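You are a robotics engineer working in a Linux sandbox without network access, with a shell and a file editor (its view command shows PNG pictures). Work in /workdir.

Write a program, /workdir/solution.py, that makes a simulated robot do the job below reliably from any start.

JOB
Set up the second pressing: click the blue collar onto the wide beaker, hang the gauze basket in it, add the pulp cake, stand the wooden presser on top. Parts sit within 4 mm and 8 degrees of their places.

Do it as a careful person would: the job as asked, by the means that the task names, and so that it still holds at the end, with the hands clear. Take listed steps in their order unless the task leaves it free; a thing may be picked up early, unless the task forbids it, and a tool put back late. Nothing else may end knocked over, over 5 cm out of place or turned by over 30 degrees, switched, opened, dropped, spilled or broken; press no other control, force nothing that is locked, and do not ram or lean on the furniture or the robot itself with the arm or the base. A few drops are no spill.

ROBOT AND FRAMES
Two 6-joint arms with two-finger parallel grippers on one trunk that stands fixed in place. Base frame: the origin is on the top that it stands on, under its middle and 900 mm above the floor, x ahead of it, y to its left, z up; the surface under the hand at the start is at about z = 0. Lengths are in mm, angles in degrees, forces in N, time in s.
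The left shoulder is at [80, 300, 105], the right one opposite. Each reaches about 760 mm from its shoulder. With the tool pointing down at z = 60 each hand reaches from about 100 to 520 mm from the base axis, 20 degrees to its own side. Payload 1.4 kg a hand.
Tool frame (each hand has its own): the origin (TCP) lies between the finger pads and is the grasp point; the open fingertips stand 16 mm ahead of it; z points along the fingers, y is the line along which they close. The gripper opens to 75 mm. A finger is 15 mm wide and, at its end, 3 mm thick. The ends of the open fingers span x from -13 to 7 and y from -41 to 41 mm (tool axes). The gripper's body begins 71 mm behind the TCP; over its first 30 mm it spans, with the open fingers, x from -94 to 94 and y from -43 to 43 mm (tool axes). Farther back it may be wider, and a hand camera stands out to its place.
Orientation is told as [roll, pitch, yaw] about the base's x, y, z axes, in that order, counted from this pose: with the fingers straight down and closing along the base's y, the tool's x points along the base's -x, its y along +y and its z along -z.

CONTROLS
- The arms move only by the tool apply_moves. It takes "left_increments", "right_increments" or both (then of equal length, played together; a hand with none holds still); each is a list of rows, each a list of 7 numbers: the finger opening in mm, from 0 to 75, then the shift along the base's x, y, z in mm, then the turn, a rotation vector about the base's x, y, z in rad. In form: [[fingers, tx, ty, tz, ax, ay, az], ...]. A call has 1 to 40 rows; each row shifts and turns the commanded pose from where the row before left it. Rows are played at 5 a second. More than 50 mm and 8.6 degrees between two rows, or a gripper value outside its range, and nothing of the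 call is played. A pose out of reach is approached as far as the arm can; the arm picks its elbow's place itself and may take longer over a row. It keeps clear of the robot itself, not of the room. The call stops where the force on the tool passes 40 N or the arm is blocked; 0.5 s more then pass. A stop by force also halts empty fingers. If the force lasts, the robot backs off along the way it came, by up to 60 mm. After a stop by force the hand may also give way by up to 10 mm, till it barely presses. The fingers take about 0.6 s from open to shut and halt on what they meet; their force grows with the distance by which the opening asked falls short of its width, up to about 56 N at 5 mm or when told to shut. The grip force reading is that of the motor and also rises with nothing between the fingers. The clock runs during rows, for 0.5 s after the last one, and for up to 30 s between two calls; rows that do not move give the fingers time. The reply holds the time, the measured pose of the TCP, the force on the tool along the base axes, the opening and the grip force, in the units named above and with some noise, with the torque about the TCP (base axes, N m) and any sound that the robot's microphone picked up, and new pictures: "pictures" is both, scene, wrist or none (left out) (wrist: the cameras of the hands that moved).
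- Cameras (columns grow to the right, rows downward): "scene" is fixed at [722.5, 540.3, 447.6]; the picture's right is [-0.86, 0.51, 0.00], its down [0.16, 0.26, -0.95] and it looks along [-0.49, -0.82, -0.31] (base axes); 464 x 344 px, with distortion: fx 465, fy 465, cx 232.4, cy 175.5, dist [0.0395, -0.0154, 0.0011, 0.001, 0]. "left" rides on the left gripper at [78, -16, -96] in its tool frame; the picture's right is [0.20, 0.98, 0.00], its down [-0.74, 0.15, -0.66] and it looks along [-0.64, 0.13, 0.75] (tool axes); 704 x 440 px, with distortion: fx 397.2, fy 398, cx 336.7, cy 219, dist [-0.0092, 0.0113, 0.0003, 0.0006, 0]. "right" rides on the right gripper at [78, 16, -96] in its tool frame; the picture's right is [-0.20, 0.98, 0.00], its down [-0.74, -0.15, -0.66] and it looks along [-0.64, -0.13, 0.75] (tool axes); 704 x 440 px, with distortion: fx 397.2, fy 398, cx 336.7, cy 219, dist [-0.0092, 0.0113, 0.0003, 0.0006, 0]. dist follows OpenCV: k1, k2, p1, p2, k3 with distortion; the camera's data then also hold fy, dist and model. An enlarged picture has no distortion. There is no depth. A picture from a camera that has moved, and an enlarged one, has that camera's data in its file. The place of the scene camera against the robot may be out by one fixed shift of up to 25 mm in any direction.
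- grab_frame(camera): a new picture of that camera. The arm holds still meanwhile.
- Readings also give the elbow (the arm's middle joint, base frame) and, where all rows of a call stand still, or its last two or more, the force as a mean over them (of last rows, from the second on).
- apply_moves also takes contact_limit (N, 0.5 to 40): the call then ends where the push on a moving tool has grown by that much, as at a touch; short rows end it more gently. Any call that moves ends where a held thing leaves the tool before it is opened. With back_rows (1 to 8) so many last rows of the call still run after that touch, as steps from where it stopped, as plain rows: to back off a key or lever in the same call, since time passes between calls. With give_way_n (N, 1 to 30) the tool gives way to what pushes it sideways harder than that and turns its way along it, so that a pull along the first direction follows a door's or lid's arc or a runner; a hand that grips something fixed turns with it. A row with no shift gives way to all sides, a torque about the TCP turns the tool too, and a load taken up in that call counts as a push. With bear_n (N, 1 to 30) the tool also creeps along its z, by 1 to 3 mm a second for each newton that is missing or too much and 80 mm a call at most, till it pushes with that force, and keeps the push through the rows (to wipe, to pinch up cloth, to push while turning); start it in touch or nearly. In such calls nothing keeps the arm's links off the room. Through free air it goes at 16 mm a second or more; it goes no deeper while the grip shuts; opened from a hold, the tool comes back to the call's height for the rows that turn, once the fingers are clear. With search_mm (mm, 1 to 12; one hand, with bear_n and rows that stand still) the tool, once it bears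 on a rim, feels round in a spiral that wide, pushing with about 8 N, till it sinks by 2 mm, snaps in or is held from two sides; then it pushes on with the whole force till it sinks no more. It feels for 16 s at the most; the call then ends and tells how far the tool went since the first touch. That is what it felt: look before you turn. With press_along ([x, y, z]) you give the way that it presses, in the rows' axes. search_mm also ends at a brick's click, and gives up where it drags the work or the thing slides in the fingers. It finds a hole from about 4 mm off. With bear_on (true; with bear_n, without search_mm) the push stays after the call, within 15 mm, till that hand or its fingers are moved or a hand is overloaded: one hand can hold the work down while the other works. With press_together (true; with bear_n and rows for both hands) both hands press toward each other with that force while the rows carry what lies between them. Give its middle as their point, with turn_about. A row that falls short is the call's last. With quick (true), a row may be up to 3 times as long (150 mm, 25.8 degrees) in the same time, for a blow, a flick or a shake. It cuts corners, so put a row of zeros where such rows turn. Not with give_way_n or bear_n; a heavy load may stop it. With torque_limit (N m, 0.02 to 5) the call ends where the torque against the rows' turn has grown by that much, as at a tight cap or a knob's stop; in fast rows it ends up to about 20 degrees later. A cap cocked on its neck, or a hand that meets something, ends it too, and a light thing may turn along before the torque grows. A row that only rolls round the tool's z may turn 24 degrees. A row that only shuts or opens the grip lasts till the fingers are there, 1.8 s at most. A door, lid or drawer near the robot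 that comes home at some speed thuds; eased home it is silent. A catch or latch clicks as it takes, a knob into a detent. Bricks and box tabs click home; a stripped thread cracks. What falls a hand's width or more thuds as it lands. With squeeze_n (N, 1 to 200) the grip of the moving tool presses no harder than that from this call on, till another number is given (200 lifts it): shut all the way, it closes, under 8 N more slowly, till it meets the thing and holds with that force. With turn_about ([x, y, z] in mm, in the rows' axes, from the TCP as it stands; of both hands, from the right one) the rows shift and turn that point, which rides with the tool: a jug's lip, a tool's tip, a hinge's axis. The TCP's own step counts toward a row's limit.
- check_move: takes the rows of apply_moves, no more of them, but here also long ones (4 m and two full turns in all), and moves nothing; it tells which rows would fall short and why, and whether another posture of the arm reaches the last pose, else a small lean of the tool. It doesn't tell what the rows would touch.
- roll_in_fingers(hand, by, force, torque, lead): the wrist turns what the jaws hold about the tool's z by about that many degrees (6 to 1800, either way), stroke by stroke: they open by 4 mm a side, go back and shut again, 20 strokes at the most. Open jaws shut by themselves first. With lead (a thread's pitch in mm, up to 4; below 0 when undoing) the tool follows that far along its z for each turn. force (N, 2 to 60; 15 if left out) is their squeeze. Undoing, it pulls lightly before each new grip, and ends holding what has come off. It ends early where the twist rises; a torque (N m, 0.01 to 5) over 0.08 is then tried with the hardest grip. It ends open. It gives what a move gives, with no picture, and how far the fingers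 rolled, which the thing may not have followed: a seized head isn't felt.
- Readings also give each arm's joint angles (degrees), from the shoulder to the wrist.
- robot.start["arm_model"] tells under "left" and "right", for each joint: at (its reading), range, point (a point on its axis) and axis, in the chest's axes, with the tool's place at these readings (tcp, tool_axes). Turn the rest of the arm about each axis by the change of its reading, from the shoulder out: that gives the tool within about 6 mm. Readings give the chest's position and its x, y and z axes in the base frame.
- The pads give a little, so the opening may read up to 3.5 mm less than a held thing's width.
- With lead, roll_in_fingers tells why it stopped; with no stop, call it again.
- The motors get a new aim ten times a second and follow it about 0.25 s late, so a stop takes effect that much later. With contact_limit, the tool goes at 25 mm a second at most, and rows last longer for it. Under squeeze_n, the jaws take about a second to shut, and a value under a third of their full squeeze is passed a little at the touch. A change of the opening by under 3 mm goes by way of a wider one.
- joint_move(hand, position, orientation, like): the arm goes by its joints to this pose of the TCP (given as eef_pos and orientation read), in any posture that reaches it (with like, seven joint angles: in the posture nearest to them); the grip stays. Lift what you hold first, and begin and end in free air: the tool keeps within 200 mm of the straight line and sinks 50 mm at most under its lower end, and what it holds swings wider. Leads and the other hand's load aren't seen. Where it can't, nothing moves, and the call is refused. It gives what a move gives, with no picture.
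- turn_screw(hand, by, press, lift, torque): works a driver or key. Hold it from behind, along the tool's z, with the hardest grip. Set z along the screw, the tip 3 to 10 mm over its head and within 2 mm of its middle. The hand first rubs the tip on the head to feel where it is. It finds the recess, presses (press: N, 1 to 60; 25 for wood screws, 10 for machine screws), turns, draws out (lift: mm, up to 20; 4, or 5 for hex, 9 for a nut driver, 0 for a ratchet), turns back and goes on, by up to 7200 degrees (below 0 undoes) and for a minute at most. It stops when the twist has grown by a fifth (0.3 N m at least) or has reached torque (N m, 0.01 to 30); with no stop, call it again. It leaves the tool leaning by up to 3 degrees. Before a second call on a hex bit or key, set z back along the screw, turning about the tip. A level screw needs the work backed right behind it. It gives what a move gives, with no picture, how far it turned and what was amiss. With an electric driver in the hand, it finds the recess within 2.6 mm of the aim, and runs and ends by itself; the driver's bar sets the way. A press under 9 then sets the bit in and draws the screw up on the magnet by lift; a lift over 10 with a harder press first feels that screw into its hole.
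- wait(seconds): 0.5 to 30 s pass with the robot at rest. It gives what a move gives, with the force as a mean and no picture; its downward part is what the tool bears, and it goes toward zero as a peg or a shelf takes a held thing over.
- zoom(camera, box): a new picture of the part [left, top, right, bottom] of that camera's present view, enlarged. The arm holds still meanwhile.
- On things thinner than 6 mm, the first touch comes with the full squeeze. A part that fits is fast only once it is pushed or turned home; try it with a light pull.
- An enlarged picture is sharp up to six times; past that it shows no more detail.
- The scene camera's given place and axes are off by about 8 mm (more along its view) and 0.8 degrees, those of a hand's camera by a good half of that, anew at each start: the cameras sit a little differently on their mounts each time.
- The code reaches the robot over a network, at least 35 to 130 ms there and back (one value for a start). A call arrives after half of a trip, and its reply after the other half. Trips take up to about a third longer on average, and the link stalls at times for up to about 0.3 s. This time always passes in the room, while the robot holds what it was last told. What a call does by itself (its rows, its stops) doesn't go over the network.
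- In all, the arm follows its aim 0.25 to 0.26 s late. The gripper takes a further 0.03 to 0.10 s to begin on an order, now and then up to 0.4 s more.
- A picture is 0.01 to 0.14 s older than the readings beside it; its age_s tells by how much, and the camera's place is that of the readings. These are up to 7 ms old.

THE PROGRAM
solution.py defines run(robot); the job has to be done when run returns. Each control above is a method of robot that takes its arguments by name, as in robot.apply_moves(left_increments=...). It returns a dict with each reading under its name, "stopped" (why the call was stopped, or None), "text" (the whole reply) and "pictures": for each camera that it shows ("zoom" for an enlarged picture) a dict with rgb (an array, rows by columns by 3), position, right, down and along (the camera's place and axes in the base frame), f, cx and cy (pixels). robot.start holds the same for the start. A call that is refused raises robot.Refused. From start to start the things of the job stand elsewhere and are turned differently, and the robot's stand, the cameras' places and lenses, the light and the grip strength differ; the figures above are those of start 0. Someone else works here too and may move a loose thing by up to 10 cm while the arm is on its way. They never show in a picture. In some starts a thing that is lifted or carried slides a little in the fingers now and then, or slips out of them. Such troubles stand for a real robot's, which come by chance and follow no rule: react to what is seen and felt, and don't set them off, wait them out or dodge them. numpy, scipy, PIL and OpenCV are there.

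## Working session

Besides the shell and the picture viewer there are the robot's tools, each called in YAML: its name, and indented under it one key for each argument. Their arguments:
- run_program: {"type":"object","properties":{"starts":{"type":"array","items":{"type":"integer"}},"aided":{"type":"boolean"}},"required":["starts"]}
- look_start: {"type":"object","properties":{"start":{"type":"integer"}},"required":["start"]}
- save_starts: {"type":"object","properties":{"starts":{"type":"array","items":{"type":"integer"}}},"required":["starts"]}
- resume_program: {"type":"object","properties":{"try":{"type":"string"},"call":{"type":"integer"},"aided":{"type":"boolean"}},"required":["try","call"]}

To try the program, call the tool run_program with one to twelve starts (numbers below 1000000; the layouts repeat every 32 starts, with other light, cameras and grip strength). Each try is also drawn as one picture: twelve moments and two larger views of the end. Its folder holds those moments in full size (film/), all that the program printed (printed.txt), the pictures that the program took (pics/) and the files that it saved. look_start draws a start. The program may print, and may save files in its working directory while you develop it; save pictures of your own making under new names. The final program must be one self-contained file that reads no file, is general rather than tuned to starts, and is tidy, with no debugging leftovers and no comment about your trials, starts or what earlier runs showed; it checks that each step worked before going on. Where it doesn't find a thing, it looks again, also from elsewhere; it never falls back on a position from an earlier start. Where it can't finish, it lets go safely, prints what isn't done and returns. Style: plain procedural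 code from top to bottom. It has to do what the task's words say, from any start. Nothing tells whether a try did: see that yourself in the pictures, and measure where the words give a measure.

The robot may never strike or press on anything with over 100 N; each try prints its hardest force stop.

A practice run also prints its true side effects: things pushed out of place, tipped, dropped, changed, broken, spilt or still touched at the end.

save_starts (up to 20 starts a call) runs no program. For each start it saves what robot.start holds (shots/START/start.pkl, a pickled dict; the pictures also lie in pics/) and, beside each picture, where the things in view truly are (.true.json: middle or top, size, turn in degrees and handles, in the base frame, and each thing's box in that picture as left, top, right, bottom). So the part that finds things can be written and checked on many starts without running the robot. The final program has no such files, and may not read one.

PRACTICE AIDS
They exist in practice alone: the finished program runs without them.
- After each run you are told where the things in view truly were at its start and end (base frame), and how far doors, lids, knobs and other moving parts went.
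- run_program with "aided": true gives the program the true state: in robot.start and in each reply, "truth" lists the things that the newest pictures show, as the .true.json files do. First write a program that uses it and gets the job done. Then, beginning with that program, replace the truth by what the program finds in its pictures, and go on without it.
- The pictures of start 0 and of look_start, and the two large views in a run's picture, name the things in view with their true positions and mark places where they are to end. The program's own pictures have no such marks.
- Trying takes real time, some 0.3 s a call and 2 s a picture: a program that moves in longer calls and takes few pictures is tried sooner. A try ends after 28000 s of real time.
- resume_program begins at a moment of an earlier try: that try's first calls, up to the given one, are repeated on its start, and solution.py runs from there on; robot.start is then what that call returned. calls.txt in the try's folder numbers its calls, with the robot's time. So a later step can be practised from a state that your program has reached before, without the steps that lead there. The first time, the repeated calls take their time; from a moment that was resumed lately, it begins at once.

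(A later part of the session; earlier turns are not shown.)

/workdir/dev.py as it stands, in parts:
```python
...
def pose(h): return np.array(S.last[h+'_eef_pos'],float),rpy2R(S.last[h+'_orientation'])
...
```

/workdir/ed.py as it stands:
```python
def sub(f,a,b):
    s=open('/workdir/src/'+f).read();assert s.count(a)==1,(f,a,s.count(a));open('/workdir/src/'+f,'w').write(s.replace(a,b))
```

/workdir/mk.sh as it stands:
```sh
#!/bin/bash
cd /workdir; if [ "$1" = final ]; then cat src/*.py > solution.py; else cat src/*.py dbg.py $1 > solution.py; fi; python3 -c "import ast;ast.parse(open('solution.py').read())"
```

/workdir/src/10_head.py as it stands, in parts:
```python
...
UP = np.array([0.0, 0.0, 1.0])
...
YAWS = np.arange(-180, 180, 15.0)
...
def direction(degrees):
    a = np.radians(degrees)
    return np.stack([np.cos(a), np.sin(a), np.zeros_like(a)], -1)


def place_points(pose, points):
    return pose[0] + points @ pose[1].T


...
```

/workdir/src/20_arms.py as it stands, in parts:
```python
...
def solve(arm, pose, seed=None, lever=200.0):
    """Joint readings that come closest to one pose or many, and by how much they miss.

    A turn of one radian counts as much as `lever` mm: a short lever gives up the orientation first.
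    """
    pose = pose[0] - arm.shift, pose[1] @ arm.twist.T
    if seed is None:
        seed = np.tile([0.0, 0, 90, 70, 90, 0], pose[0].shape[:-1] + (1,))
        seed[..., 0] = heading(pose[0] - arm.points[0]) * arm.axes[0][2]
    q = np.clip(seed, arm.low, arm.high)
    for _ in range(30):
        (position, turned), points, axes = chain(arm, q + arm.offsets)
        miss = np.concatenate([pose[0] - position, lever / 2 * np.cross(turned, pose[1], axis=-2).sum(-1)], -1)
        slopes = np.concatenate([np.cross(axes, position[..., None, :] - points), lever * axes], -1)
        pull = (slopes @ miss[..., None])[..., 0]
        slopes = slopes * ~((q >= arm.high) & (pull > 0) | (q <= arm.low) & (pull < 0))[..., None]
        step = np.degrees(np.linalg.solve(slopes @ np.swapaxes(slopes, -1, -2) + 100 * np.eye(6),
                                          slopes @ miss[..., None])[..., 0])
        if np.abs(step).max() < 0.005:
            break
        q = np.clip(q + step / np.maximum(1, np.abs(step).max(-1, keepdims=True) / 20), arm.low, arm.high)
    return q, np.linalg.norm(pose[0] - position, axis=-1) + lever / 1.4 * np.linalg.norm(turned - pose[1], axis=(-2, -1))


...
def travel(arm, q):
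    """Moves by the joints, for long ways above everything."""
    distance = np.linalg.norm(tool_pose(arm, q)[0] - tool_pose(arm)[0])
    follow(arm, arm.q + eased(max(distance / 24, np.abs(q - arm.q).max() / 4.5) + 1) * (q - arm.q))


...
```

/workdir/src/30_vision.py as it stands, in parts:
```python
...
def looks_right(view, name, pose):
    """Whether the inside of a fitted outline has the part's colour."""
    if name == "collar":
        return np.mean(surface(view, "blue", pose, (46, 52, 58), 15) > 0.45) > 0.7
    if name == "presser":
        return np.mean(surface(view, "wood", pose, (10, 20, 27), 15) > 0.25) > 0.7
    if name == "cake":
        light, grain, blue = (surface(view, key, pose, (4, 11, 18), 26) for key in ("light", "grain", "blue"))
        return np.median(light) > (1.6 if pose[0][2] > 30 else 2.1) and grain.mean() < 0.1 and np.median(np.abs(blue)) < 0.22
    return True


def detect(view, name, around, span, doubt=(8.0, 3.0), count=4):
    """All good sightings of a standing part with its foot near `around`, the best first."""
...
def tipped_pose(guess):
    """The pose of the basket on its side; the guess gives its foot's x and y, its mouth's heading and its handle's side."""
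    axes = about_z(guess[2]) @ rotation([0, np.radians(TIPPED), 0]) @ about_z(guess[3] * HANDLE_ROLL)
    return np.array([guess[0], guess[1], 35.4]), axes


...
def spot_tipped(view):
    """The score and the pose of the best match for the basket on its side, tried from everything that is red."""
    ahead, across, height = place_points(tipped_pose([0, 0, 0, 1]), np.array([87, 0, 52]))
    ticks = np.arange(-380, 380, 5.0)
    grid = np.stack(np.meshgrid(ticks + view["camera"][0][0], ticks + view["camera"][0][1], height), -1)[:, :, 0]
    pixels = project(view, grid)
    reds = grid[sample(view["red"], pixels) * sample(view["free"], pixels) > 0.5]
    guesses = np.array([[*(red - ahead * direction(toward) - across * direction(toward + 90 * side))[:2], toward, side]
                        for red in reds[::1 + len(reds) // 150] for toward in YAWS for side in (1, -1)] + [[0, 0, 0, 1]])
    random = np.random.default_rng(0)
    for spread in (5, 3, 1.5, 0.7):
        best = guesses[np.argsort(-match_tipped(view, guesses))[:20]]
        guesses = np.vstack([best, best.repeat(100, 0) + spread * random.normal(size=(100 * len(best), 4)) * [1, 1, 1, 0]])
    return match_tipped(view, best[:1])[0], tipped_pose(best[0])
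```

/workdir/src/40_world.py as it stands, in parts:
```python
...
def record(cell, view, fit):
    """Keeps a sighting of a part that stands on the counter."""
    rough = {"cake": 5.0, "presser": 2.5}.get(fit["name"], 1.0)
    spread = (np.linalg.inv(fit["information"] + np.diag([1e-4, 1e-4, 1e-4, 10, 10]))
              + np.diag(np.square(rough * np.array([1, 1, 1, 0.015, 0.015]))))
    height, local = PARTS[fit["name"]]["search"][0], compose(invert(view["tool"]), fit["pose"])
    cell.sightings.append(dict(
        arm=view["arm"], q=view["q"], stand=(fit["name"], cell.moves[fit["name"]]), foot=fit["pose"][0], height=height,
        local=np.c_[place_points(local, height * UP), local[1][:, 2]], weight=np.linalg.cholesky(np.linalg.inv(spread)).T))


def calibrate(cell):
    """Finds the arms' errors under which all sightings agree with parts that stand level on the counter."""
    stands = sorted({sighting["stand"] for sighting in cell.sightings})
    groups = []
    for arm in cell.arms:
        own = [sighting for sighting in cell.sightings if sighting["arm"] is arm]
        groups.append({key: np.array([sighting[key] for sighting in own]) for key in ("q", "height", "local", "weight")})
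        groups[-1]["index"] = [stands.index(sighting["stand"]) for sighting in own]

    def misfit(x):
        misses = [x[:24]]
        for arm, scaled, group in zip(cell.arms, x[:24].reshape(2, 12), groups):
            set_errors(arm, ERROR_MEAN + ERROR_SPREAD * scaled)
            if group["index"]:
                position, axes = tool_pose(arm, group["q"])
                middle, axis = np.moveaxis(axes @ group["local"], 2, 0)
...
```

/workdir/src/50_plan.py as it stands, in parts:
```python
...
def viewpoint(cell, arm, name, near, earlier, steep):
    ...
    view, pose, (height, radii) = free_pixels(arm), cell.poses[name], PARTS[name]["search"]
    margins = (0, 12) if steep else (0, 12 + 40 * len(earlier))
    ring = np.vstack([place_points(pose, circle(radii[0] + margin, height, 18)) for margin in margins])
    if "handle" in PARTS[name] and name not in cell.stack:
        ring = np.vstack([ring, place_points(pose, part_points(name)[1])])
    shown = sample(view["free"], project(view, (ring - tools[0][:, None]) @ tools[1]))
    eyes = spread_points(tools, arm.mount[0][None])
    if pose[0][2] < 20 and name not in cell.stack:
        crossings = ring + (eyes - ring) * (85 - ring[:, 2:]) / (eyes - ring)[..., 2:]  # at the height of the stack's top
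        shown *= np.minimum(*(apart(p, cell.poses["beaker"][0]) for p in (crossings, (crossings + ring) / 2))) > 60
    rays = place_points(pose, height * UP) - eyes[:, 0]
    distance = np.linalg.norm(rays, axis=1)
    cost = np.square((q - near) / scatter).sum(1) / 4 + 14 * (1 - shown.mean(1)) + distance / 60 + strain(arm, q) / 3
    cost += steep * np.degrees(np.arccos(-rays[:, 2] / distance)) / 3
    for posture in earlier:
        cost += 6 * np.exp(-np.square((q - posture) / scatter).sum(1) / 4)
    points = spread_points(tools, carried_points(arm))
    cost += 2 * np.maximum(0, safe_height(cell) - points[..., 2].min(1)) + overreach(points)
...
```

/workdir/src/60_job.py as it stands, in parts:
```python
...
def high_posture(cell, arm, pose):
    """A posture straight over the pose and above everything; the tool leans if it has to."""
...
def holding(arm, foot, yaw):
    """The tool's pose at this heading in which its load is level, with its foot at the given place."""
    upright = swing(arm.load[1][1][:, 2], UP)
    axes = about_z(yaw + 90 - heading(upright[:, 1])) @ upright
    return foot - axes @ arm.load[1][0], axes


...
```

```bash
cd /workdir && cat src/60_job.py
```

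```text
# ---------------------------------------------------------------- moving about and looking

def above_all(cell, arm, pose):
    """The pose raised so that the hand and its load are above everything."""
    return raised(pose, max(0, safe_height(cell) - place_points(pose, carried_points(arm))[:, 2].min()))


def high_posture(cell, arm, pose):
    """A posture straight over the pose and above everything; the tool leans if it has to."""
    q, axes = solve(arm, pose)[0], pose[1]
    for _ in range(2):
        q = solve(arm, (above_all(cell, arm, (pose[0], axes))[0], pose[1]), q, lever=40)[0]
        axes = tool_pose(arm, q)[1]
    return q


def rise(cell, arm):
    high = above_all(cell, arm, tool_pose(arm))
    if high[0][2] - tool_pose(arm)[0][2] > 5:
        glide(arm, high, 12, lever=40)


def park(arms, opening=None):
    """Takes the arms out of the way, and sets their fingers if an opening is given."""
    for arm in arms:
        arm.grip = arm.grip if opening is None else opening
        if np.abs(arm.q - PARKED).max() > 4:
            travel(arm, PARKED)
        if abs(arm.opening - arm.grip) > 2:
            set_grip(arm, arm.grip)


def refit(view, name, pose, doubt):
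    """The best fit of a part near the given pose, searching ever more widely for its edges."""
    fits = []
    for reach in (8, 16, 30):
        fits.append(fit_part(view, name, pose, doubt, reach))
        if fits[-1]["support"] > 0.75:
            break
    return max(fits, key=lambda fit: fit["support"] * min(1, fit["seen"] / max(0.7 * fits[0]["seen"], 0.01)))


def look(arm):
    """A new picture, from which the load's place in the fingers is measured anew."""
    view = take_view(arm)
    if not arm.load:
        return view
    name, pose = arm.load[0], compose(view["tool"], arm.load[1])
    fit = refit(view, name, pose, (4, 4))
    for slide, lean in ((8, 0), (4, 15), (4, -15)):
        if fit["support"] < 0.6:
            turn = rotation(np.radians(lean) * view["tool"][1][:, 1])
            pinch = place_points(view["tool"], STEPS[name]["depth"] * UP)
            guess = pinch + turn @ (pose[0] - pinch) - slide * UP, turn @ pose[1]
            fit = max(fit, refit(view, name, guess, (6, 10)), key=lambda fit: fit["support"])
    if fit["support"] < 0.45 or arm.opening < STEPS[name]["width"][0]:
        raise Setback(f"the {name} has shifted in the fingers")
    arm.load = name, compose(invert(view["tool"]), fit["pose"])
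    return hide(view, name, fit["pose"])


def look_at(cell, arm, name, near, earlier, steep=False):
    """Takes a picture of a part's place from a viewpoint that isn't among the earlier ones, and adds it to them."""
    earlier.append(viewpoint(cell, arm, name, near, earlier, steep))
    travel(arm, earlier[-1])
    return look(arm)


def adopt(cell, view, fit):
    """Notes a new sighting of a known part; returns where its foot is in the eyes of this arm."""
    name, earlier = fit["name"], cell.poses[fit["name"]]
    local = compose(invert(view["tool"]), fit["pose"])
    if earlier[0][2] < 20:
        cell.moves[name] += apart(fit["pose"][0], earlier[0]) > 12
        record(cell, view, fit)
        calibrate(cell)
    pose = level(compose(tool_pose(view["arm"], view["q"]), local))
    set_pose(cell, name, (np.r_[pose[0][:2], earlier[0][2]], pose[1] if fit.get("handle") else earlier[1]))
    return pose[0]


def sight(cell, arm, name, near):
    """Looks for a part around its known place, until two sightings agree; returns whether it was seen."""
    viewpoints = []
    cell.lost.add(name)
    while len(viewpoints) < 4:
        expected = cell.poses[name][0]
        view = look_at(cell, arm, name, near, viewpoints)
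        fits = [fit for fit in detect(past_stack(cell, view, name), name, expected, 130, (4, 2))
                if convincing(cell, fit, expected[2], 14)
                or fit["score"] > 0.6 and np.linalg.norm(fit["pose"][0] - expected) < 20]
        agreed = fits and apart(adopt(cell, view, fits[0]), expected) < 15
        if agreed and (fits[0]["handle"] or "handle" not in PARTS[name] or name in cell.stack):
            break
    return name not in cell.lost


def over(cell, arm, name):
    """A posture from which the hand looks down on a part."""
    foot = cell.poses[name][0]
    axes = about_z(heading(foot - arm.points[0])) @ rotation([0, -0.3, 0]) @ TOOL_DOWN
    return high_posture(cell, arm, (foot, axes))


def find(cell, name):
    """Looks for a lost part: around its last place, then all over the counter."""
    cell.sightings = [sighting for sighting in cell.sightings if sighting["stand"][0] != name]  # they may be false
    calibrate(cell)
    if name in cell.poses:
        park(cell.arms)
        cell.worker = min(cell.arms, key=lambda arm: abs(apart(arm.points[0], cell.poses[name][0]) - 250))
        sight(cell, cell.worker, name, over(cell, cell.worker, name))
    for postures in (SURVEY, WIDER_SURVEY):
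        if name in cell.lost:
            park(cell.arms)
            views = [view for arm in cell.arms for view in views_from(arm, postures)]
            search(cell, name, views)
            if name == "basket" and name in cell.lost and stand_up(cell, views):
                raise Setback("it had fallen over")
    if name in cell.lost:
        raise DeadEnd(f"the {name} is nowhere to be seen")


# ---------------------------------------------------------------- handling a part

def pick(cell, plan):
    arm, name, step = plan.arm, plan.name, STEPS[plan.name]
    arm.heard = ""

    def grasp(foot):
        return grasp_pose(name, foot, plan.pick_yaw, plan.pitch, plan.side)

    if plan.start[0][2] < 20:
        far_end = grasp_pose(name, plan.base + step["entry"] * UP, plan.put_yaw, plan.pitch, plan.side)
        for wanted, place, pose in ((step["onto"], plan.base, far_end), (name, plan.start[0], grasp(plan.start[0]))):
            if not sight(cell, arm, wanted, high_posture(cell, arm, pose)) or apart(cell.poses[wanted][0], place) > 15:
                raise Setback(f"the {wanted} isn't where it was")
        if angle_between(cell.poses[name][1][:, 0], plan.start[1][:, 0]) > 20:
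            raise Setback(f"the {name} has been turned")
    foot = cell.poses[name][0]
    travel(arm, high_posture(cell, arm, grasp(foot)))
    glide(arm, raised(grasp(foot), hover_height(name)), 14)
    view = take_view(arm)
    if foot[2] < 20:
        view = past_stack(cell, view, name)
    elif step["onto"] == "basket":
        view = hide(view, "basket", cell.poses["basket"], see_inside=True)
    fit = refit(view, name, cell.poses[name], (1.5, 1) if foot[2] < 20 else (4, 5))
    if fit["support"] < 0.5 or fit["seen"] < 0.25:
        cell.lost.add(name)
        raise Setback(f"the {name} isn't under the hand")
    foot = adopt(cell, view, fit)
    glide(arm, raised(grasp(foot), hover_height(name) - 10), 5)
    glide(arm, raised(grasp(foot), 8), 6)
    creep(arm, np.zeros(3), grasp(foot)[0], 5)
    set_grip(arm, 0, squeeze_n=step["squeeze"])
    cell.moves[name] += 1
    if not step["width"][0] < arm.opening < step["width"][1]:
        set_grip(arm, step["opening"])
        raise Setback(f"the fingers missed the {name}")
    arm.load = name, compose(invert(tool_pose(arm)), (foot, cell.poses.pop(name)[1]))
    cell.free_spot = foot, plan.pick_yaw
    glide(arm, raised(tool_pose(arm), 18), 5)
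    if foot[2] < 20:
        glide(arm, raised(grasp(foot), max(18, OVERHANG - height_of(name))), 10)
        cell.free_spot = foot + swerve(cell, arm), plan.pick_yaw
    rise(cell, arm)


def swerve(cell, arm):
    """Takes the load out from under whatever overhangs it; returns the shift."""
    position, axes = tool_pose(arm)
    shifts = np.vstack([np.zeros(3), *(circle(radius, 0, 12) for radius in (12, 24, 36, 50))])
    gaps = clearance(spread_points((position + shifts, axes), carried_points(arm)), obstacles(cell, arm, cell.poses))
    misses = solve(arm, (position + shifts, np.tile(axes, (len(shifts), 1, 1))), np.tile(arm.q, (len(shifts), 1)))[1]
    best = shifts[np.argmin(crowding(gaps, 15) + np.linalg.norm(shifts, axis=1) / 5 + misses)]
    if best.any():
        glide(arm, (position + best, axes), 6)
    return best


def holding(arm, foot, yaw):
    """The tool's pose at this heading in which its load is level, with its foot at the given place."""
    upright = swing(arm.load[1][1][:, 2], UP)
    axes = about_z(yaw + 90 - heading(upright[:, 1])) @ upright
    return foot - axes @ arm.load[1][0], axes


def seat_of(cell, name, base=None):
    """Where a part's foot belongs, given the foot of the part that it goes onto (or its known place).

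    The parts under it have some play, so it goes in between their middles.
    """
    base = cell.poses[STEPS[name]["onto"]][0] if base is None else base
    return base + STEPS[name]["seat"] * UP + np.mean(cell.middles, 0)


def line_up(cell, plan):
    """Holds the load level over its target, seeing both in one picture; returns whether the target showed."""
    arm, step = plan.arm, STEPS[plan.name]
    onto, shown = step["onto"], False
    plan.base = cell.poses[onto][0] + np.mean(cell.middles, 0)
    for gap in (25, 16):
        glide(arm, holding(arm, plan.base + (step["entry"] + gap) * UP, plan.put_yaw), 8)
        fit = refit(look(arm), onto, cell.poses[onto], LEVEL)
        if fit["support"] > 0.55 and apart(fit["pose"][0], cell.poses[onto][0]) < 10:
            plan.base, shown = fit["pose"][0] + np.mean(cell.middles, 0), True
    return shown


def cake_release_height(arm):
    """How low the cake can go in the basket before the fingers, opened a little, would meet the rim."""
    points = (finger_points(arm.opening + 5, 2) - arm.load[1][0]) @ tool_pose(arm)[1].T
    return height_of("basket") - points[apart(points, 0) > 34.5, 2].min()


def lower(plan):
    """Lowers the lined-up load to where it is let go; returns whether it got there."""
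    arm, step, foot = plan.arm, STEPS[plan.name], plan.arm.load[1][0]
    glide(arm, holding(arm, plan.base + (step["entry"] + 11) * UP, plan.put_yaw), 4)
    home_in(arm, foot, plan.base + (step["entry"] + 5) * UP)
    if plan.name == "cake":
        way = home_in(arm, foot, plan.base + cake_release_height(arm) * UP)
    else:
        way = creep(arm, foot, plan.base + (step["seat"] - 1) * UP, 4 if plan.name == "collar" else 7)
    for _ in range(3):
        if plan.name == "collar" and not clicked(arm):
            glide(arm, raised(tool_pose(arm), -5), 3)
    relax(arm)
    return clicked(arm) if plan.name == "collar" else way[2] > -8


def clicked(arm):
    return "snap" in arm.heard or "click" in arm.heard


def unload(cell, arm):
    """Notes that the load is out of the hand and somewhere under it; returns whether that is on the stack."""
    name, pose = arm.load[0], compose(tool_pose(arm), arm.load[1])
    seat = seat_of(cell, name)
    on_stack = apart(pose[0], seat) < 70
    cell.poses[name], arm.load = level(pose, seat[2] if on_stack else 0), None
    if not on_stack:
        cell.lost.add(name)
    return on_stack


def let_go(cell, arm):
    name = arm.load[0]
    set_grip(arm, arm.opening + 5 if name == "cake" else STEPS[name]["opening"])
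    if unload(cell, arm) and name == "cake":
        set_grip(arm, 40)  # away from the basket's wall
    glide(arm, raised(tool_pose(arm), 35), 7)
    rise(cell, arm)


def put(cell, plan):
    arm, name, step = plan.arm, plan.name, STEPS[plan.name]
    onto, confirmed = step["onto"], False
    for _ in range(5):
        rise(cell, arm)
        travel(arm, high_posture(cell, arm, holding(arm, cell.poses[onto][0] + (step["entry"] + 25) * UP, plan.put_yaw)))
        if line_up(cell, plan) or confirmed:
            cell.moves[onto] += 1
            if lower(plan):
                let_go(cell, arm)
                return
            glide(arm, raised(tool_pose(arm), 25), 5)
        rise(cell, arm)
        confirmed = sight(cell, arm, onto, arm.q)
        if not confirmed:
            raise Setback(f"the {onto} isn't where it was")
        if apart(cell.poses[onto][0], plan.base) > 15:
            plan = plan_transfer(cell, name, held=plan)
    raise Setback(f"the {name} won't go home")


def withdraw(cell):
    """Sets down what the working hand still holds, and lifts it above everything."""
    arm = cell.worker
    if arm.load:
        play(arm, np.zeros((15, 6)))  # time for empty fingers to shut
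        if arm.opening < EMPTY or arm.squeeze < 3:
            unload(cell, arm)
        elif arm.load[0] == "collar" and clicked(arm):
            let_go(cell, arm)
        else:
            foot, yaw = cell.free_spot
            rise(cell, arm)
            travel(arm, high_posture(cell, arm, holding(arm, foot, yaw)))
            glide(arm, holding(arm, foot + 25 * UP, yaw))
            creep(arm, arm.load[1][0], foot, 6)
            relax(arm)
            let_go(cell, arm)
    rise(cell, arm)


def seat_errors(cell, arm, name, viewpoints):
    """One look at a part on the stack: its way from its place and its tilt, or None if it doesn't show there."""
    onto = STEPS[name]["onto"]
    view = look_at(cell, arm, "collar" if name == "collar" else "basket", arm.q, viewpoints, steep=name != "collar")
    base = cell.poses[onto]
    if onto == "basket":
        fit = refit(view, onto, base, LEVEL)
        if fit["support"] < 0.5:
            cell.lost.add(onto)
            raise Setback("the basket isn't where it was")
        adopt(cell, view, fit)
        view, base = hide(view, onto, fit["pose"], see_inside=True), fit["pose"]
    seat = seat_of(cell, name, base[0])
    fits = [fit for fit in detect(view, name, seat, 25 if onto == "basket" else 120, (0.3, 0.3) if name == "cake" else (6, 6))
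            if abs(fit["pose"][0][2] - seat[2]) < 20 and fit["score"] > 0.8 * (name == "basket")]
    if fits:
        position, axes = fits[0]["pose"]
        if name == "basket":
            collar = refit(hide(view, name, fits[0]["pose"]), onto, base, LEVEL)
            seat = seat_of(cell, name, collar["pose"][0]) if collar["support"] > 0.6 else seat
        cell.poses[name] = position, level(fits[0]["pose"] if fits[0]["handle"] else cell.poses[name])[1]
        return np.r_[position - seat, np.degrees(axes[:2, 2])]


def in_place(cell, name, leeway):
    """Whether a part that was let go over the stack sits in its place. If it isn't there at all, it is lost."""
    arm, step, viewpoints, errors = cell.worker, STEPS[name], [], []
    arm.grip = 0
    for _ in range(3):
        error = seat_errors(cell, arm, name, viewpoints)
        if error is None:
            continue
        errors.append(error)
        error = np.median(errors, 0)
        cell.poses[name] = seat_of(cell, name) + error[:3], cell.poses[name][1]
        margin = step["doubt"] * (len(errors) == 1)
        if (np.hypot(*error[:2]) < step["off"] + leeway - margin and abs(error[2]) < 7
                and np.hypot(*error[3:]) < 4.5 + leeway and (name != "collar" or clicked(arm))):
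            return True
    if not errors:
        cell.poses[name] = level(cell.poses[name], 0)
        cell.lost.add(name)
    return False


def add_to_stack(cell, name):
    onto, seat = STEPS[name]["onto"], seat_of(cell, name)
    offset = (cell.poses[name][0] - cell.poses[onto][0]) * [1, 1, 0]
    if name != "collar":
        cell.middles.append(-offset if name == "basket" else offset)  # all are counted from the basket's
    cell.stack.append(name)
    set_pose(cell, name, level(cell.poses[onto if onto == "basket" else name], seat[2]))


def stand_up(cell, views):
    """If these pictures show the basket on its side, pushes it back onto its foot by the top of its rim."""
    score, pose = max(map(spot_tipped, views), key=lambda match: match[0])
    if score < 0.25:
        return False
    cell.poses["basket"], toward = pose, heading(pose[1][:, 2])

    def tips(ahead, height):
        return pose[0] * [1, 1, 0] + ahead * direction(toward) + height * UP

    park(cell.arms, 36)
    plan = plan_touch(cell, "basket", tips(*RIGHTING_PATH[1]), toward + np.array([0, 180]))
    arm = cell.worker = plan.arm
    view = look_at(cell, arm, "basket", over(cell, arm, "basket"), [], steep=True)
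    fits = [refit(view, "basket", guess, (2, 3)) for guess in (pose, spot_tipped(view)[1])]
    fit = max(fits, key=lambda fit: fit["support"])
    if fit["support"] < 0.55 or apart(fit["pose"][0], pose[0]) > 30 or plan.cost > 100:
        return False
    pose, toward = fit["pose"], heading(fit["pose"][1][:, 2])
    path = [(tips(*spot) - plan.axes @ FINGERTIP, plan.axes) for spot in RIGHTING_PATH]
    travel(arm, high_posture(cell, arm, path[0]))
    for waypoint in path:
        glide(arm, waypoint, 4)
    cell.poses["basket"] = level((tips(-28, 0), pose[1]))
    return True


def nudge(cell):
    """Drags the cake to the middle of the basket, with the tips of the shut fingers on its top."""
    park(cell.arms, 0)
    top = cell.poses["cake"][0] * [1, 1, 0] + (cell.poses["basket"][0][2] + CAKE_TOP) * UP
    way_home = (seat_of(cell, "cake") - top) * [1, 1, 0]
    plan = plan_touch(cell, "cake", top, YAWS)
    arm = cell.worker = plan.arm
    above = top + 43 * UP - plan.axes @ FINGERTIP, plan.axes
    travel(arm, high_posture(cell, arm, above))
    glide(arm, above)
    fit = refit(take_view(arm), "basket", cell.poses["basket"], LEVEL)
    if fit["support"] < 0.5:
        raise Setback("the basket isn't under the hand")
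    top = top + fit["pose"][0] - cell.poses["basket"][0]
    home_in(arm, FINGERTIP, top + 8 * UP)
    creep(arm, FINGERTIP, top - 12 * UP, 3, push_limit=2)
    goal = tool_pose(arm)[0] + way_home + 1.2 * unit(way_home)  # the cake trails the fingers a little
    for _ in range(8):
        position, axes = tool_pose(arm)
        way = (goal - position) * [1, 1, 0]
        if np.linalg.norm(way) < 1.2:
            break
        glide(arm, (position + unit(way) * min(np.linalg.norm(way), 4), axes), 4)
    relax(arm)
    glide(arm, raised(tool_pose(arm), 40), 7)


# ---------------------------------------------------------------- the job

def do_step(cell, name):
    """Puts one part in its place, starting over after each setback."""
    onto, leeway = STEPS[name]["onto"], 0.0
    for _ in range(ATTEMPTS):
        try:
            withdraw(cell)
            if onto in cell.lost:
                find(cell, onto)
            if name in cell.poses and cell.poses[name][0][2] > 20:
                if in_place(cell, name, leeway):
                    add_to_stack(cell, name)
                    return
                leeway = min(leeway + 0.2, 1.2)
                if name == "cake" and name not in cell.lost:
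                    nudge(cell)
                    continue
            if name in cell.lost:
                find(cell, name)
            park(cell.arms, STEPS[name]["opening"])
            plan = plan_transfer(cell, name)
            cell.worker = plan.arm
            pick(cell, plan)
            put(cell, plan)
        except Setback as why:
            print(f"Trying the {name} again: {why}.")
    raise DeadEnd(f"the {name} didn't get to its place in {ATTEMPTS} tries")


def run(robot):
    arms = [make_arm(robot, hand) for hand in HANDS]
    cell = SimpleNamespace(arms=arms, worker=arms[0], poses={}, clutter=[], stack=["beaker"], lost={"beaker", *STEPS},
                           sightings=[], moves=dict.fromkeys(PARTS, 0), free_spot=None, middles=[np.zeros(3)])
    try:
        survey(cell)
        for name in STEPS:
            do_step(cell, name)
        print("The second pressing is set up.")
    except (Setback, DeadEnd) as why:
        print(f"Giving up: {why}. Not in place:", ", ".join(name for name in STEPS if name not in cell.stack))
    for _ in range(3):
        try:
            withdraw(cell)
            park(cell.arms)
            return
        except Setback as why:
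            print(f"Stopped while clearing the hands: {why}.")
```

```bash
cd /workdir && cp -r src src_old6 && awk 'length>120 {print FILENAME": "FNR": "length}' src/*.py; ./mk.sh final; python3 - <<'E'
import ast,re
s=open('solution.py').read()
t=ast.parse(s)
names=[]
for n in t.body:
    if isinstance(n,(ast.FunctionDef,ast.ClassDef)): names.append(n.name)
    elif isinstance(n,ast.Assign):
        for x in ast.walk(n.targets[0]):
            if isinstance(x,ast.Name): names.append(x.id)
for n in names:
    c=len(re.findall(r'\b'+n+r'\b',s))
    if c<2: print('unused',n)
E
python3 -m pyflakes solution.py 2>&1 | head; cat dbg.py; cat ed.py; cat sm.sh; cat pw.py
```

```text
src/20_arms.py: 71: 121
src/30_vision.py: 270: 125
src/30_vision.py: 289: 124
src/30_vision.py: 324: 121
src/30_vision.py: 328: 123
src/40_world.py: 25: 123
src/40_world.py: 34: 121
src/50_plan.py: 192: 122
src/60_job.py: 262: 121
src/60_job.py: 311: 126
unused run
python3.13: No module named pyflakes


# ======== development hooks
import pickle,time,functools,os
np.set_printoptions(precision=1,suppress=True,linewidth=220)
DBG=SimpleNamespace(truth={},views=[],n=0,cell=None,t0=time.time(),depth=0,calls=0)
NAMES={'collar':'blue collar','beaker':'wide steel beaker','basket':'gauze basket','cake':'pulp cake','presser':'wooden presser','tumbler':'steel tumbler','pot':'steel pot'}
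def truepose(t,n):
    o={'collar':32.5,'basket':35.5}.get(n,0);c=np.array(t['centre'],float)-o*direction(np.array(t['yaw'],float));c[2]=t['foot_top_z'][0];return c
def tru(n):
    t=DBG.truth.get(NAMES[n]);return None if t is None else truepose(t,n)
def rel(n):
    a,b=tru(n),tru(STEPS[n]['onto'])
    return None if a is None or b is None else a-b-STEPS[n]['seat']*UP+2*UP*(n=='cake')
def say(*a): print('  '*DBG.depth+' '.join(str(round(float(x),2)) if isinstance(x,(float,np.floating)) else str(x) for x in a))
_note=note
def note(arm,reply):
    _note(arm,reply);DBG.calls+=1
    for t in reply.get('truth') or []: DBG.truth[t['name']]=t
    DBG.last=reply
    if arm.load and NAMES[arm.load[0]] in [t['name'] for t in reply.get('truth') or []]:
        t=DBG.truth[NAMES[arm.load[0]]];T=tool_pose(arm)
        say('      H',DBG.calls-2,'rel',rel(arm.load[0]),'t',reply.get('time_s'),'z',round(T[0][2]),'inhand',T[1].T@(np.array(t['centre'])-T[0]),'tilt',t.get('tilt'),'open',arm.opening)
    if getattr(DBG,'watch',None) and reply.get('truth'): say('      W',DBG.calls-2,'tip',place_points(tool_pose(arm),np.array([4,0,16.5]))-tru('basket'),'rel',rel(DBG.watch),'basket',tru('basket'),'F',reply[arm.hand+'_force'])
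    if getattr(DBG,'tipwatch',None) and reply.get('truth'): t=DBG.truth['gauze basket'];say('      T',DBG.calls-2,'tip',place_points(tool_pose(arm),FINGERTIP),t['centre'],'yaw',t['yaw'],'tilt',t['tilt'],'F',reply[arm.hand+'_force'],'tumbler',DBG.truth.get('steel tumbler',{}).get('centre'))
    if reply.get('stopped'): say('STOPPED',DBG.calls-2,reply['stopped'],reply[arm.hand+'_force'])
    for l in reply.get('text','').splitlines():
        if not l.startswith(('left','right','time_s','chest','truth','stopped')) and reply is not arm.robot.start and 'picture' not in l and len(l)<300 and l.strip(): say('TEXT',l)
    return reply
_take=take_view
def take_view(arm):
    v=_take(arm);v['rgb']=DBG.last['pictures'][arm.hand]['rgb'];v['id']=len(DBG.views)+DBG.first;v['fits']=[];v['load']=arm.load;v['truth']=dict(DBG.truth);v['offsets']=arm.offsets
    DBG.views.append(dict({k:v[k] for k in('id','q','opening','lens','tool','camera','load','truth','offsets','arm','fits')},png=cv2.imencode('.png',v['rgb'])[1],free=cv2.imencode('.png',(v['free']>.5).astype(np.uint8))[1]))
    if v['id']>9: say('view',v['id'],'call',DBG.calls-2,'tcp',tool_pose(arm)[0],'open',arm.opening,'F',DBG.last[arm.hand+'_force'],DBG.last[arm.hand+'_gripper_force'],*[f"{n} {tru(n)} t{DBG.truth[NAMES[n]].get('tilt','')}" for n in NAMES if tru(n) is not None and n==DBG.part])
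    return v
_fit=fit_part
def fit_part(view,name,pose,*a,**k):
    f=_fit(view,name,pose,*a,**k)
    if 'fits' in view and (f['support']>.6 or not DBG.indetect):
        view['fits'].append((f,view['camera']))
        if view['id']>9 and not DBG.insearch and (not DBG.indetect or abs(f['pose'][0][2]-pose[0][2])<15):
            say('  fit',name,'seen',f['seen'],'sup',f['support'],f['pose'][0],'tilt',np.degrees(f['pose'][1][:2,2]),'moved',f['pose'][0]-pose[0],'err',None if tru(name) is None else f['pose'][0]-tru(name))
    return f
DBG.indetect=DBG.insearch=False
def flag(fn,key):
    def w(*a,**k):
        setattr(DBG,key,True)
        try: return fn(*a,**k)
        finally: setattr(DBG,key,False)
    return w
detect=flag(detect,'indetect');sightings_in=flag(sightings_in,'insearch')
_play=play
def play(arm,*a,**k):
    r=_play(arm,*a,**k);DBG.cmd=arm.command;return r
_follow=follow
def follow(arm,path):
    if len(path)>8 and DBG.cell is not None:
        z=spread_points(tool_pose(arm,np.vstack([arm.q,path])),carried_points(arm))[...,2].min(1)
        if z.min()<min(z[0],z[-1],120)-8: say('DIP',z[0],z.min(),z[-1])
    _follow(arm,path);m=path[-1]-arm.q
    if np.linalg.norm(arm.command[0]-DBG.cmd[0])>4: say('REBASE',arm.command[0]-DBG.cmd[0])
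    if np.abs(m).max()>1.5: say('MISS',DBG.calls-2,m,'F',DBG.last[arm.hand+'_force'])
_relax=relax
def relax(arm):
    say('relax',arm.command[0]-chain(arm,arm.q)[0][0],'F',DBG.last.get(arm.hand+'_force'));_relax(arm)
_spot=spot_tipped
def spot_tipped(v):
    r=_spot(v)
    if r[0]>.2: say('tipped',v.get('id'),r[0],r[1][0],heading(r[1][1][:,2]))
    return r
def checkpoint(cell,tag):
    r=cell.arms[0].robot
    for x in cell.arms: x.robot=None
    pickle.dump((cell,DBG.truth),open('cp_%s_%d.pkl'%(tag,DBG.calls-2),'wb'))
    for x in cell.arms: x.robot=r
def restore(robot,f):
    cell,DBG.truth=pickle.load(open(f,'rb'));DBG.calls=int(f[:-4].split('_')[-1])+2
    for x in cell.arms: x.robot=robot
    if not hasattr(cell,'middles'): cell.middles=[np.zeros(3)]
    DBG.first=10;return cell
DBG.first=0;DBG.part=None
def traced(fn):
    def w(*a,**k):
        if a and hasattr(a[0],'poses'): DBG.cell=a[0]
        if fn.__name__=='stand_up': DBG.tipwatch=True
        if fn.__name__=='withdraw': DBG.tipwatch=False
        if fn.__name__=='do_step': DBG.part=a[1]
        if fn.__name__=='withdraw': checkpoint(a[0],DBG.part)
        if fn.__name__ not in('seat_errors','line_up','lower','swerve','withdraw'): say('>',fn.__name__,*[x for x in a if isinstance(x,str)],'t',round(time.time()-DBG.t0))
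        DBG.depth+=1
        try: r=fn(*a,**k)
        finally: DBG.depth-=1
        if fn.__name__=='stand_up': DBG.tipwatch=False
        if fn.__name__=='survey':
            c=a[0];say('errors',*[x.errors for x in c.arms])
            for n,p in c.poses.items(): say(n,p[0],round(heading(p[1][:,0])),len([s for s in c.sightings if s['stand'][0]==n]),'err',None if tru(n) is None else p[0]-tru(n))
            say('clutter',*[f'{n} {p[0][:2]} {heading(p[1][:,0]):.0f};' for n,p in c.clutter])
        elif fn.__name__=='seat_errors': say('SEAT',a[2],r,'true',rel(a[2]),DBG.truth.get(NAMES[a[2]],{}).get('tilt'))
        elif fn.__name__=='line_up':
            pl=a[1];est=compose(tool_pose(pl.arm),pl.arm.load[1])[0]-STEPS[pl.name]['seat']*UP
            if rel(pl.name) is not None: say('LINE',pl.name,r,'err',est-pl.base-rel(pl.name),'pre',est-a[0].poses[STEPS[pl.name]['onto']][0]-rel(pl.name))
        elif fn.__name__=='lower': say('LOWER',a[0].name,r,'rel',rel(a[0].name),'est',compose(tool_pose(a[0].arm),a[0].arm.load[1])[0]-a[0].base-STEPS[a[0].name]['seat']*UP)
        elif fn.__name__=='plan_touch': say('plan',r.arm.hand,r.cost,'z',r.axes[:,2]*57,'y',heading(r.axes[:,1]),r.ways[0][1])
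        elif fn.__name__=='swerve':
            if r.any(): say('SWERVE',r)
        elif fn.__name__=='plan_transfer': say('plan',r.arm.hand,*[f'{k} {v:.1f}' for k,v in vars(r).items() if k not in('arm','name','start','ways','base')])
        elif isinstance(r,(bool,np.bool_,str)) and r is not True: say('<',fn.__name__,r)
        return r
    return w
for _n in('survey','plan_transfer','pick','put','sight','find','in_place','seat_errors','line_up','lower','swerve','do_step','withdraw','nudge','plan_touch','stand_up'):
    if _n in globals(): globals()[_n]=traced(globals()[_n])
def show(v):
    v=dict(v,rgb=cv2.imdecode(v['png'],1),free=cv2.imdecode(v['free'],0))
    im=(255*(v['rgb'][:,:,::-1]/255)**.75*(0.75+.25*v['free'][...,None])).astype(np.uint8).copy()
    for f,cam in v['fits']:
        w=dict(v,camera=cam);pts,_,_=visible_rings(w,f['name'],f['pose']);u=project(w,place_points(f['pose'],pts))
        for x in u[::2]: cv2.circle(im,(int(x[0]*8),int(x[1]*8)),6,(0,255,0) if f['support']>.7 else (0,0,255),-1,cv2.LINE_AA,3)
    cv2.putText(im,str(v['id']),(5,25),0,.8,(0,255,255),2);return im
_run=run
def run(robot):
    try: _run(robot)
    except Exception:
        import traceback;print('CRASH',traceback.format_exc()[-1500:])
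    finally:
        os.makedirs('dv',exist_ok=True)
        for v in DBG.views: cv2.imwrite('dv/%02d.jpg'%v['id'],show(v),[1,88])
        pickle.dump([dict({k:v[k] for k in('id','q','opening','lens','tool','camera','load','truth','offsets')},hand=v['arm'].hand,mount=v['arm'].mount,fits=[f for f,_ in v['fits']],png=v['png']) for v in DBG.views],open('views.pkl','wb'))
        say('END',*[f'{n} {rel(n)} t{DBG.truth.get(NAMES[n],{}).get("tilt")};' for n in STEPS]);import resource;u=resource.getrusage(resource.RUSAGE_SELF);say('done',round(time.time()-DBG.t0),'cpu',round(u.ru_utime+u.ru_stime),'MB',u.ru_maxrss//1024);print(('\n'*2500))
def sub(f,a,b):
    s=open('/workdir/src/'+f).read();assert s.count(a)==1,(f,a,s.count(a));open('/workdir/src/'+f,'w').write(s.replace(a,b))
#!/bin/bash
# sm.sh RUN : one summary per start
for d in runs/$1_start*; do echo "== ${d#runs/} $(grep -c '^ *view' $d/printed.txt)v $(grep '^done' $d/printed.txt) costs $(grep -E '^ *plan ' $d/printed.txt | awk '{printf "%s%s ",substr($2,1,1),($3=="cost"?$4:"n"$3)}')"; grep -E "^END|DROP|stand_up|Trying|CRASH|Giving|Stopped while|Error|DIP" $d/printed.txt | sed 's/  */ /g; s/\[ /[/g; s/; the commanded pose is now the measured one//' | grep -v "test drop" | cut -c1-170; done
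import glob,re,sys,numpy as np
np.set_printoptions(precision=1,suppress=True)
def vec(s): return np.array([float(x) for x in re.findall(r'-?\d+\.?\d*',s)])
for d in sorted(sum([glob.glob('runs/%s_*'%r) for r in sys.argv[1:]],[])):
    try: L=[l for l in open(d+'/printed.txt') if l.startswith('END')]
    except: continue
    if not L or 'None' in L[0]: print(d,L);continue
    c,b,k,p=[vec(x)[:2] for x in re.findall(r'\[(.*?)\]',L[0])]
    n=np.linalg.norm
    print(d[5:],'col-bk %.1f  bas-col %.1f bas-bk %.1f | cake-bas %.1f cake-bk %.1f | pr-bas %.1f pr-cake %.1f pr-bk %.1f'%(n(c),n(b),n(b+c),n(k),n(k+b+c),n(p),n(p-k),n(p+b+c)))
```

```bash
cd /workdir && python3 - <<'E'
from ed import sub
sub('20_arms.py','''    return q, np.linalg.norm(pose[0] - position, axis=-1) + lever / 1.4 * np.linalg.norm(turned - pose[1], axis=(-2, -1))
''','''    askew = np.linalg.norm(turned - pose[1], axis=(-2, -1)) / 1.4
    return q, np.linalg.norm(pose[0] - position, axis=-1) + lever * askew
''')
sub('30_vision.py','''        return np.median(light) > (1.6 if pose[0][2] > 30 else 2.1) and grain.mean() < 0.1 and np.median(np.abs(blue)) < 0.22
''','''        darkest = 1.6 if pose[0][2] > 30 else 2.1  # it lies in shade in the basket
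        return np.median(light) > darkest and grain.mean() < 0.1 and np.median(np.abs(blue)) < 0.22
''')
sub('30_vision.py','''"""The pose of the basket on its side; the guess gives its foot's x and y, its mouth's heading and its handle's side."""''',
'''"""The pose of the basket on its side, from its foot's x and y, its mouth's heading and its handle's side."""''')
sub('30_vision.py','''    guesses = np.array([[*(red - ahead * direction(toward) - across * direction(toward + 90 * side))[:2], toward, side]
                        for red in reds[::1 + len(reds) // 150] for toward in YAWS for side in (1, -1)] + [[0, 0, 0, 1]])
''','''    guesses = np.array([[*(red - ahead * direction(toward) - across * direction(toward + 90 * side))[:2], toward, side]
                        for red in reds[::1 + len(reds) // 150] for toward in YAWS for side in (1, -1)]
                       + [[0, 0, 0, 1]])
''')
sub('30_vision.py','''        guesses = np.vstack([best, best.repeat(100, 0) + spread * random.normal(size=(100 * len(best), 4)) * [1, 1, 1, 0]])
''','''        scatter = spread * random.normal(size=(100 * len(best), 4)) * [1, 1, 1, 0]
        guesses = np.vstack([best, best.repeat(100, 0) + scatter])
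''')
sub('40_world.py','''        local=np.c_[place_points(local, height * UP), local[1][:, 2]], weight=np.linalg.cholesky(np.linalg.inv(spread)).T))
''','''        local=np.c_[place_points(local, height * UP), local[1][:, 2]],
        weight=np.linalg.cholesky(np.linalg.inv(spread)).T))
''')
sub('40_world.py','''        groups.append({key: np.array([sighting[key] for sighting in own]) for key in ("q", "height", "local", "weight")})
''','''        groups.append({key: np.array([one[key] for one in own]) for key in ("q", "height", "local", "weight")})
''')
sub('50_plan.py','''        crossings = ring + (eyes - ring) * (85 - ring[:, 2:]) / (eyes - ring)[..., 2:]  # at the height of the stack's top
''','''        crossings = ring + (eyes - ring) * (85 - ring[:, 2:]) / (eyes - ring)[..., 2:]  # level with the stack's top
''')
sub('60_job.py','''        travel(arm, high_posture(cell, arm, holding(arm, cell.poses[onto][0] + (step["entry"] + 25) * UP, plan.put_yaw)))
''','''        approach = holding(arm, cell.poses[onto][0] + (step["entry"] + 25) * UP, plan.put_yaw)
        travel(arm, high_posture(cell, arm, approach))
''')
sub('60_job.py','''    fits = [fit for fit in detect(view, name, seat, 25 if onto == "basket" else 120, (0.3, 0.3) if name == "cake" else (6, 6))
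''','''    span, doubt = 25 if onto == "basket" else 120, (0.3, 0.3) if name == "cake" else (6, 6)
    fits = [fit for fit in detect(view, name, seat, span, doubt)
''')
E
awk 'length>120 {print FILENAME": "FNR": "length}' src/*.py; ./mk.sh; ls runs | tail -3; df -h /workdir | tail -1; du -sh runs
```

```text
040_start235
040_start236
040_start237
/dev/vda        252G  4.9G   77G   6% /
2.9G	runs
```

```bash
cd /workdir && ./mk.sh final && wc -l solution.py && grep -n -i "truth\|dbg\|open(" solution.py; md5sum solution.py
```

```text
1553 solution.py
c18052c49cd1f944672b8768993cd13a  solution.py
```

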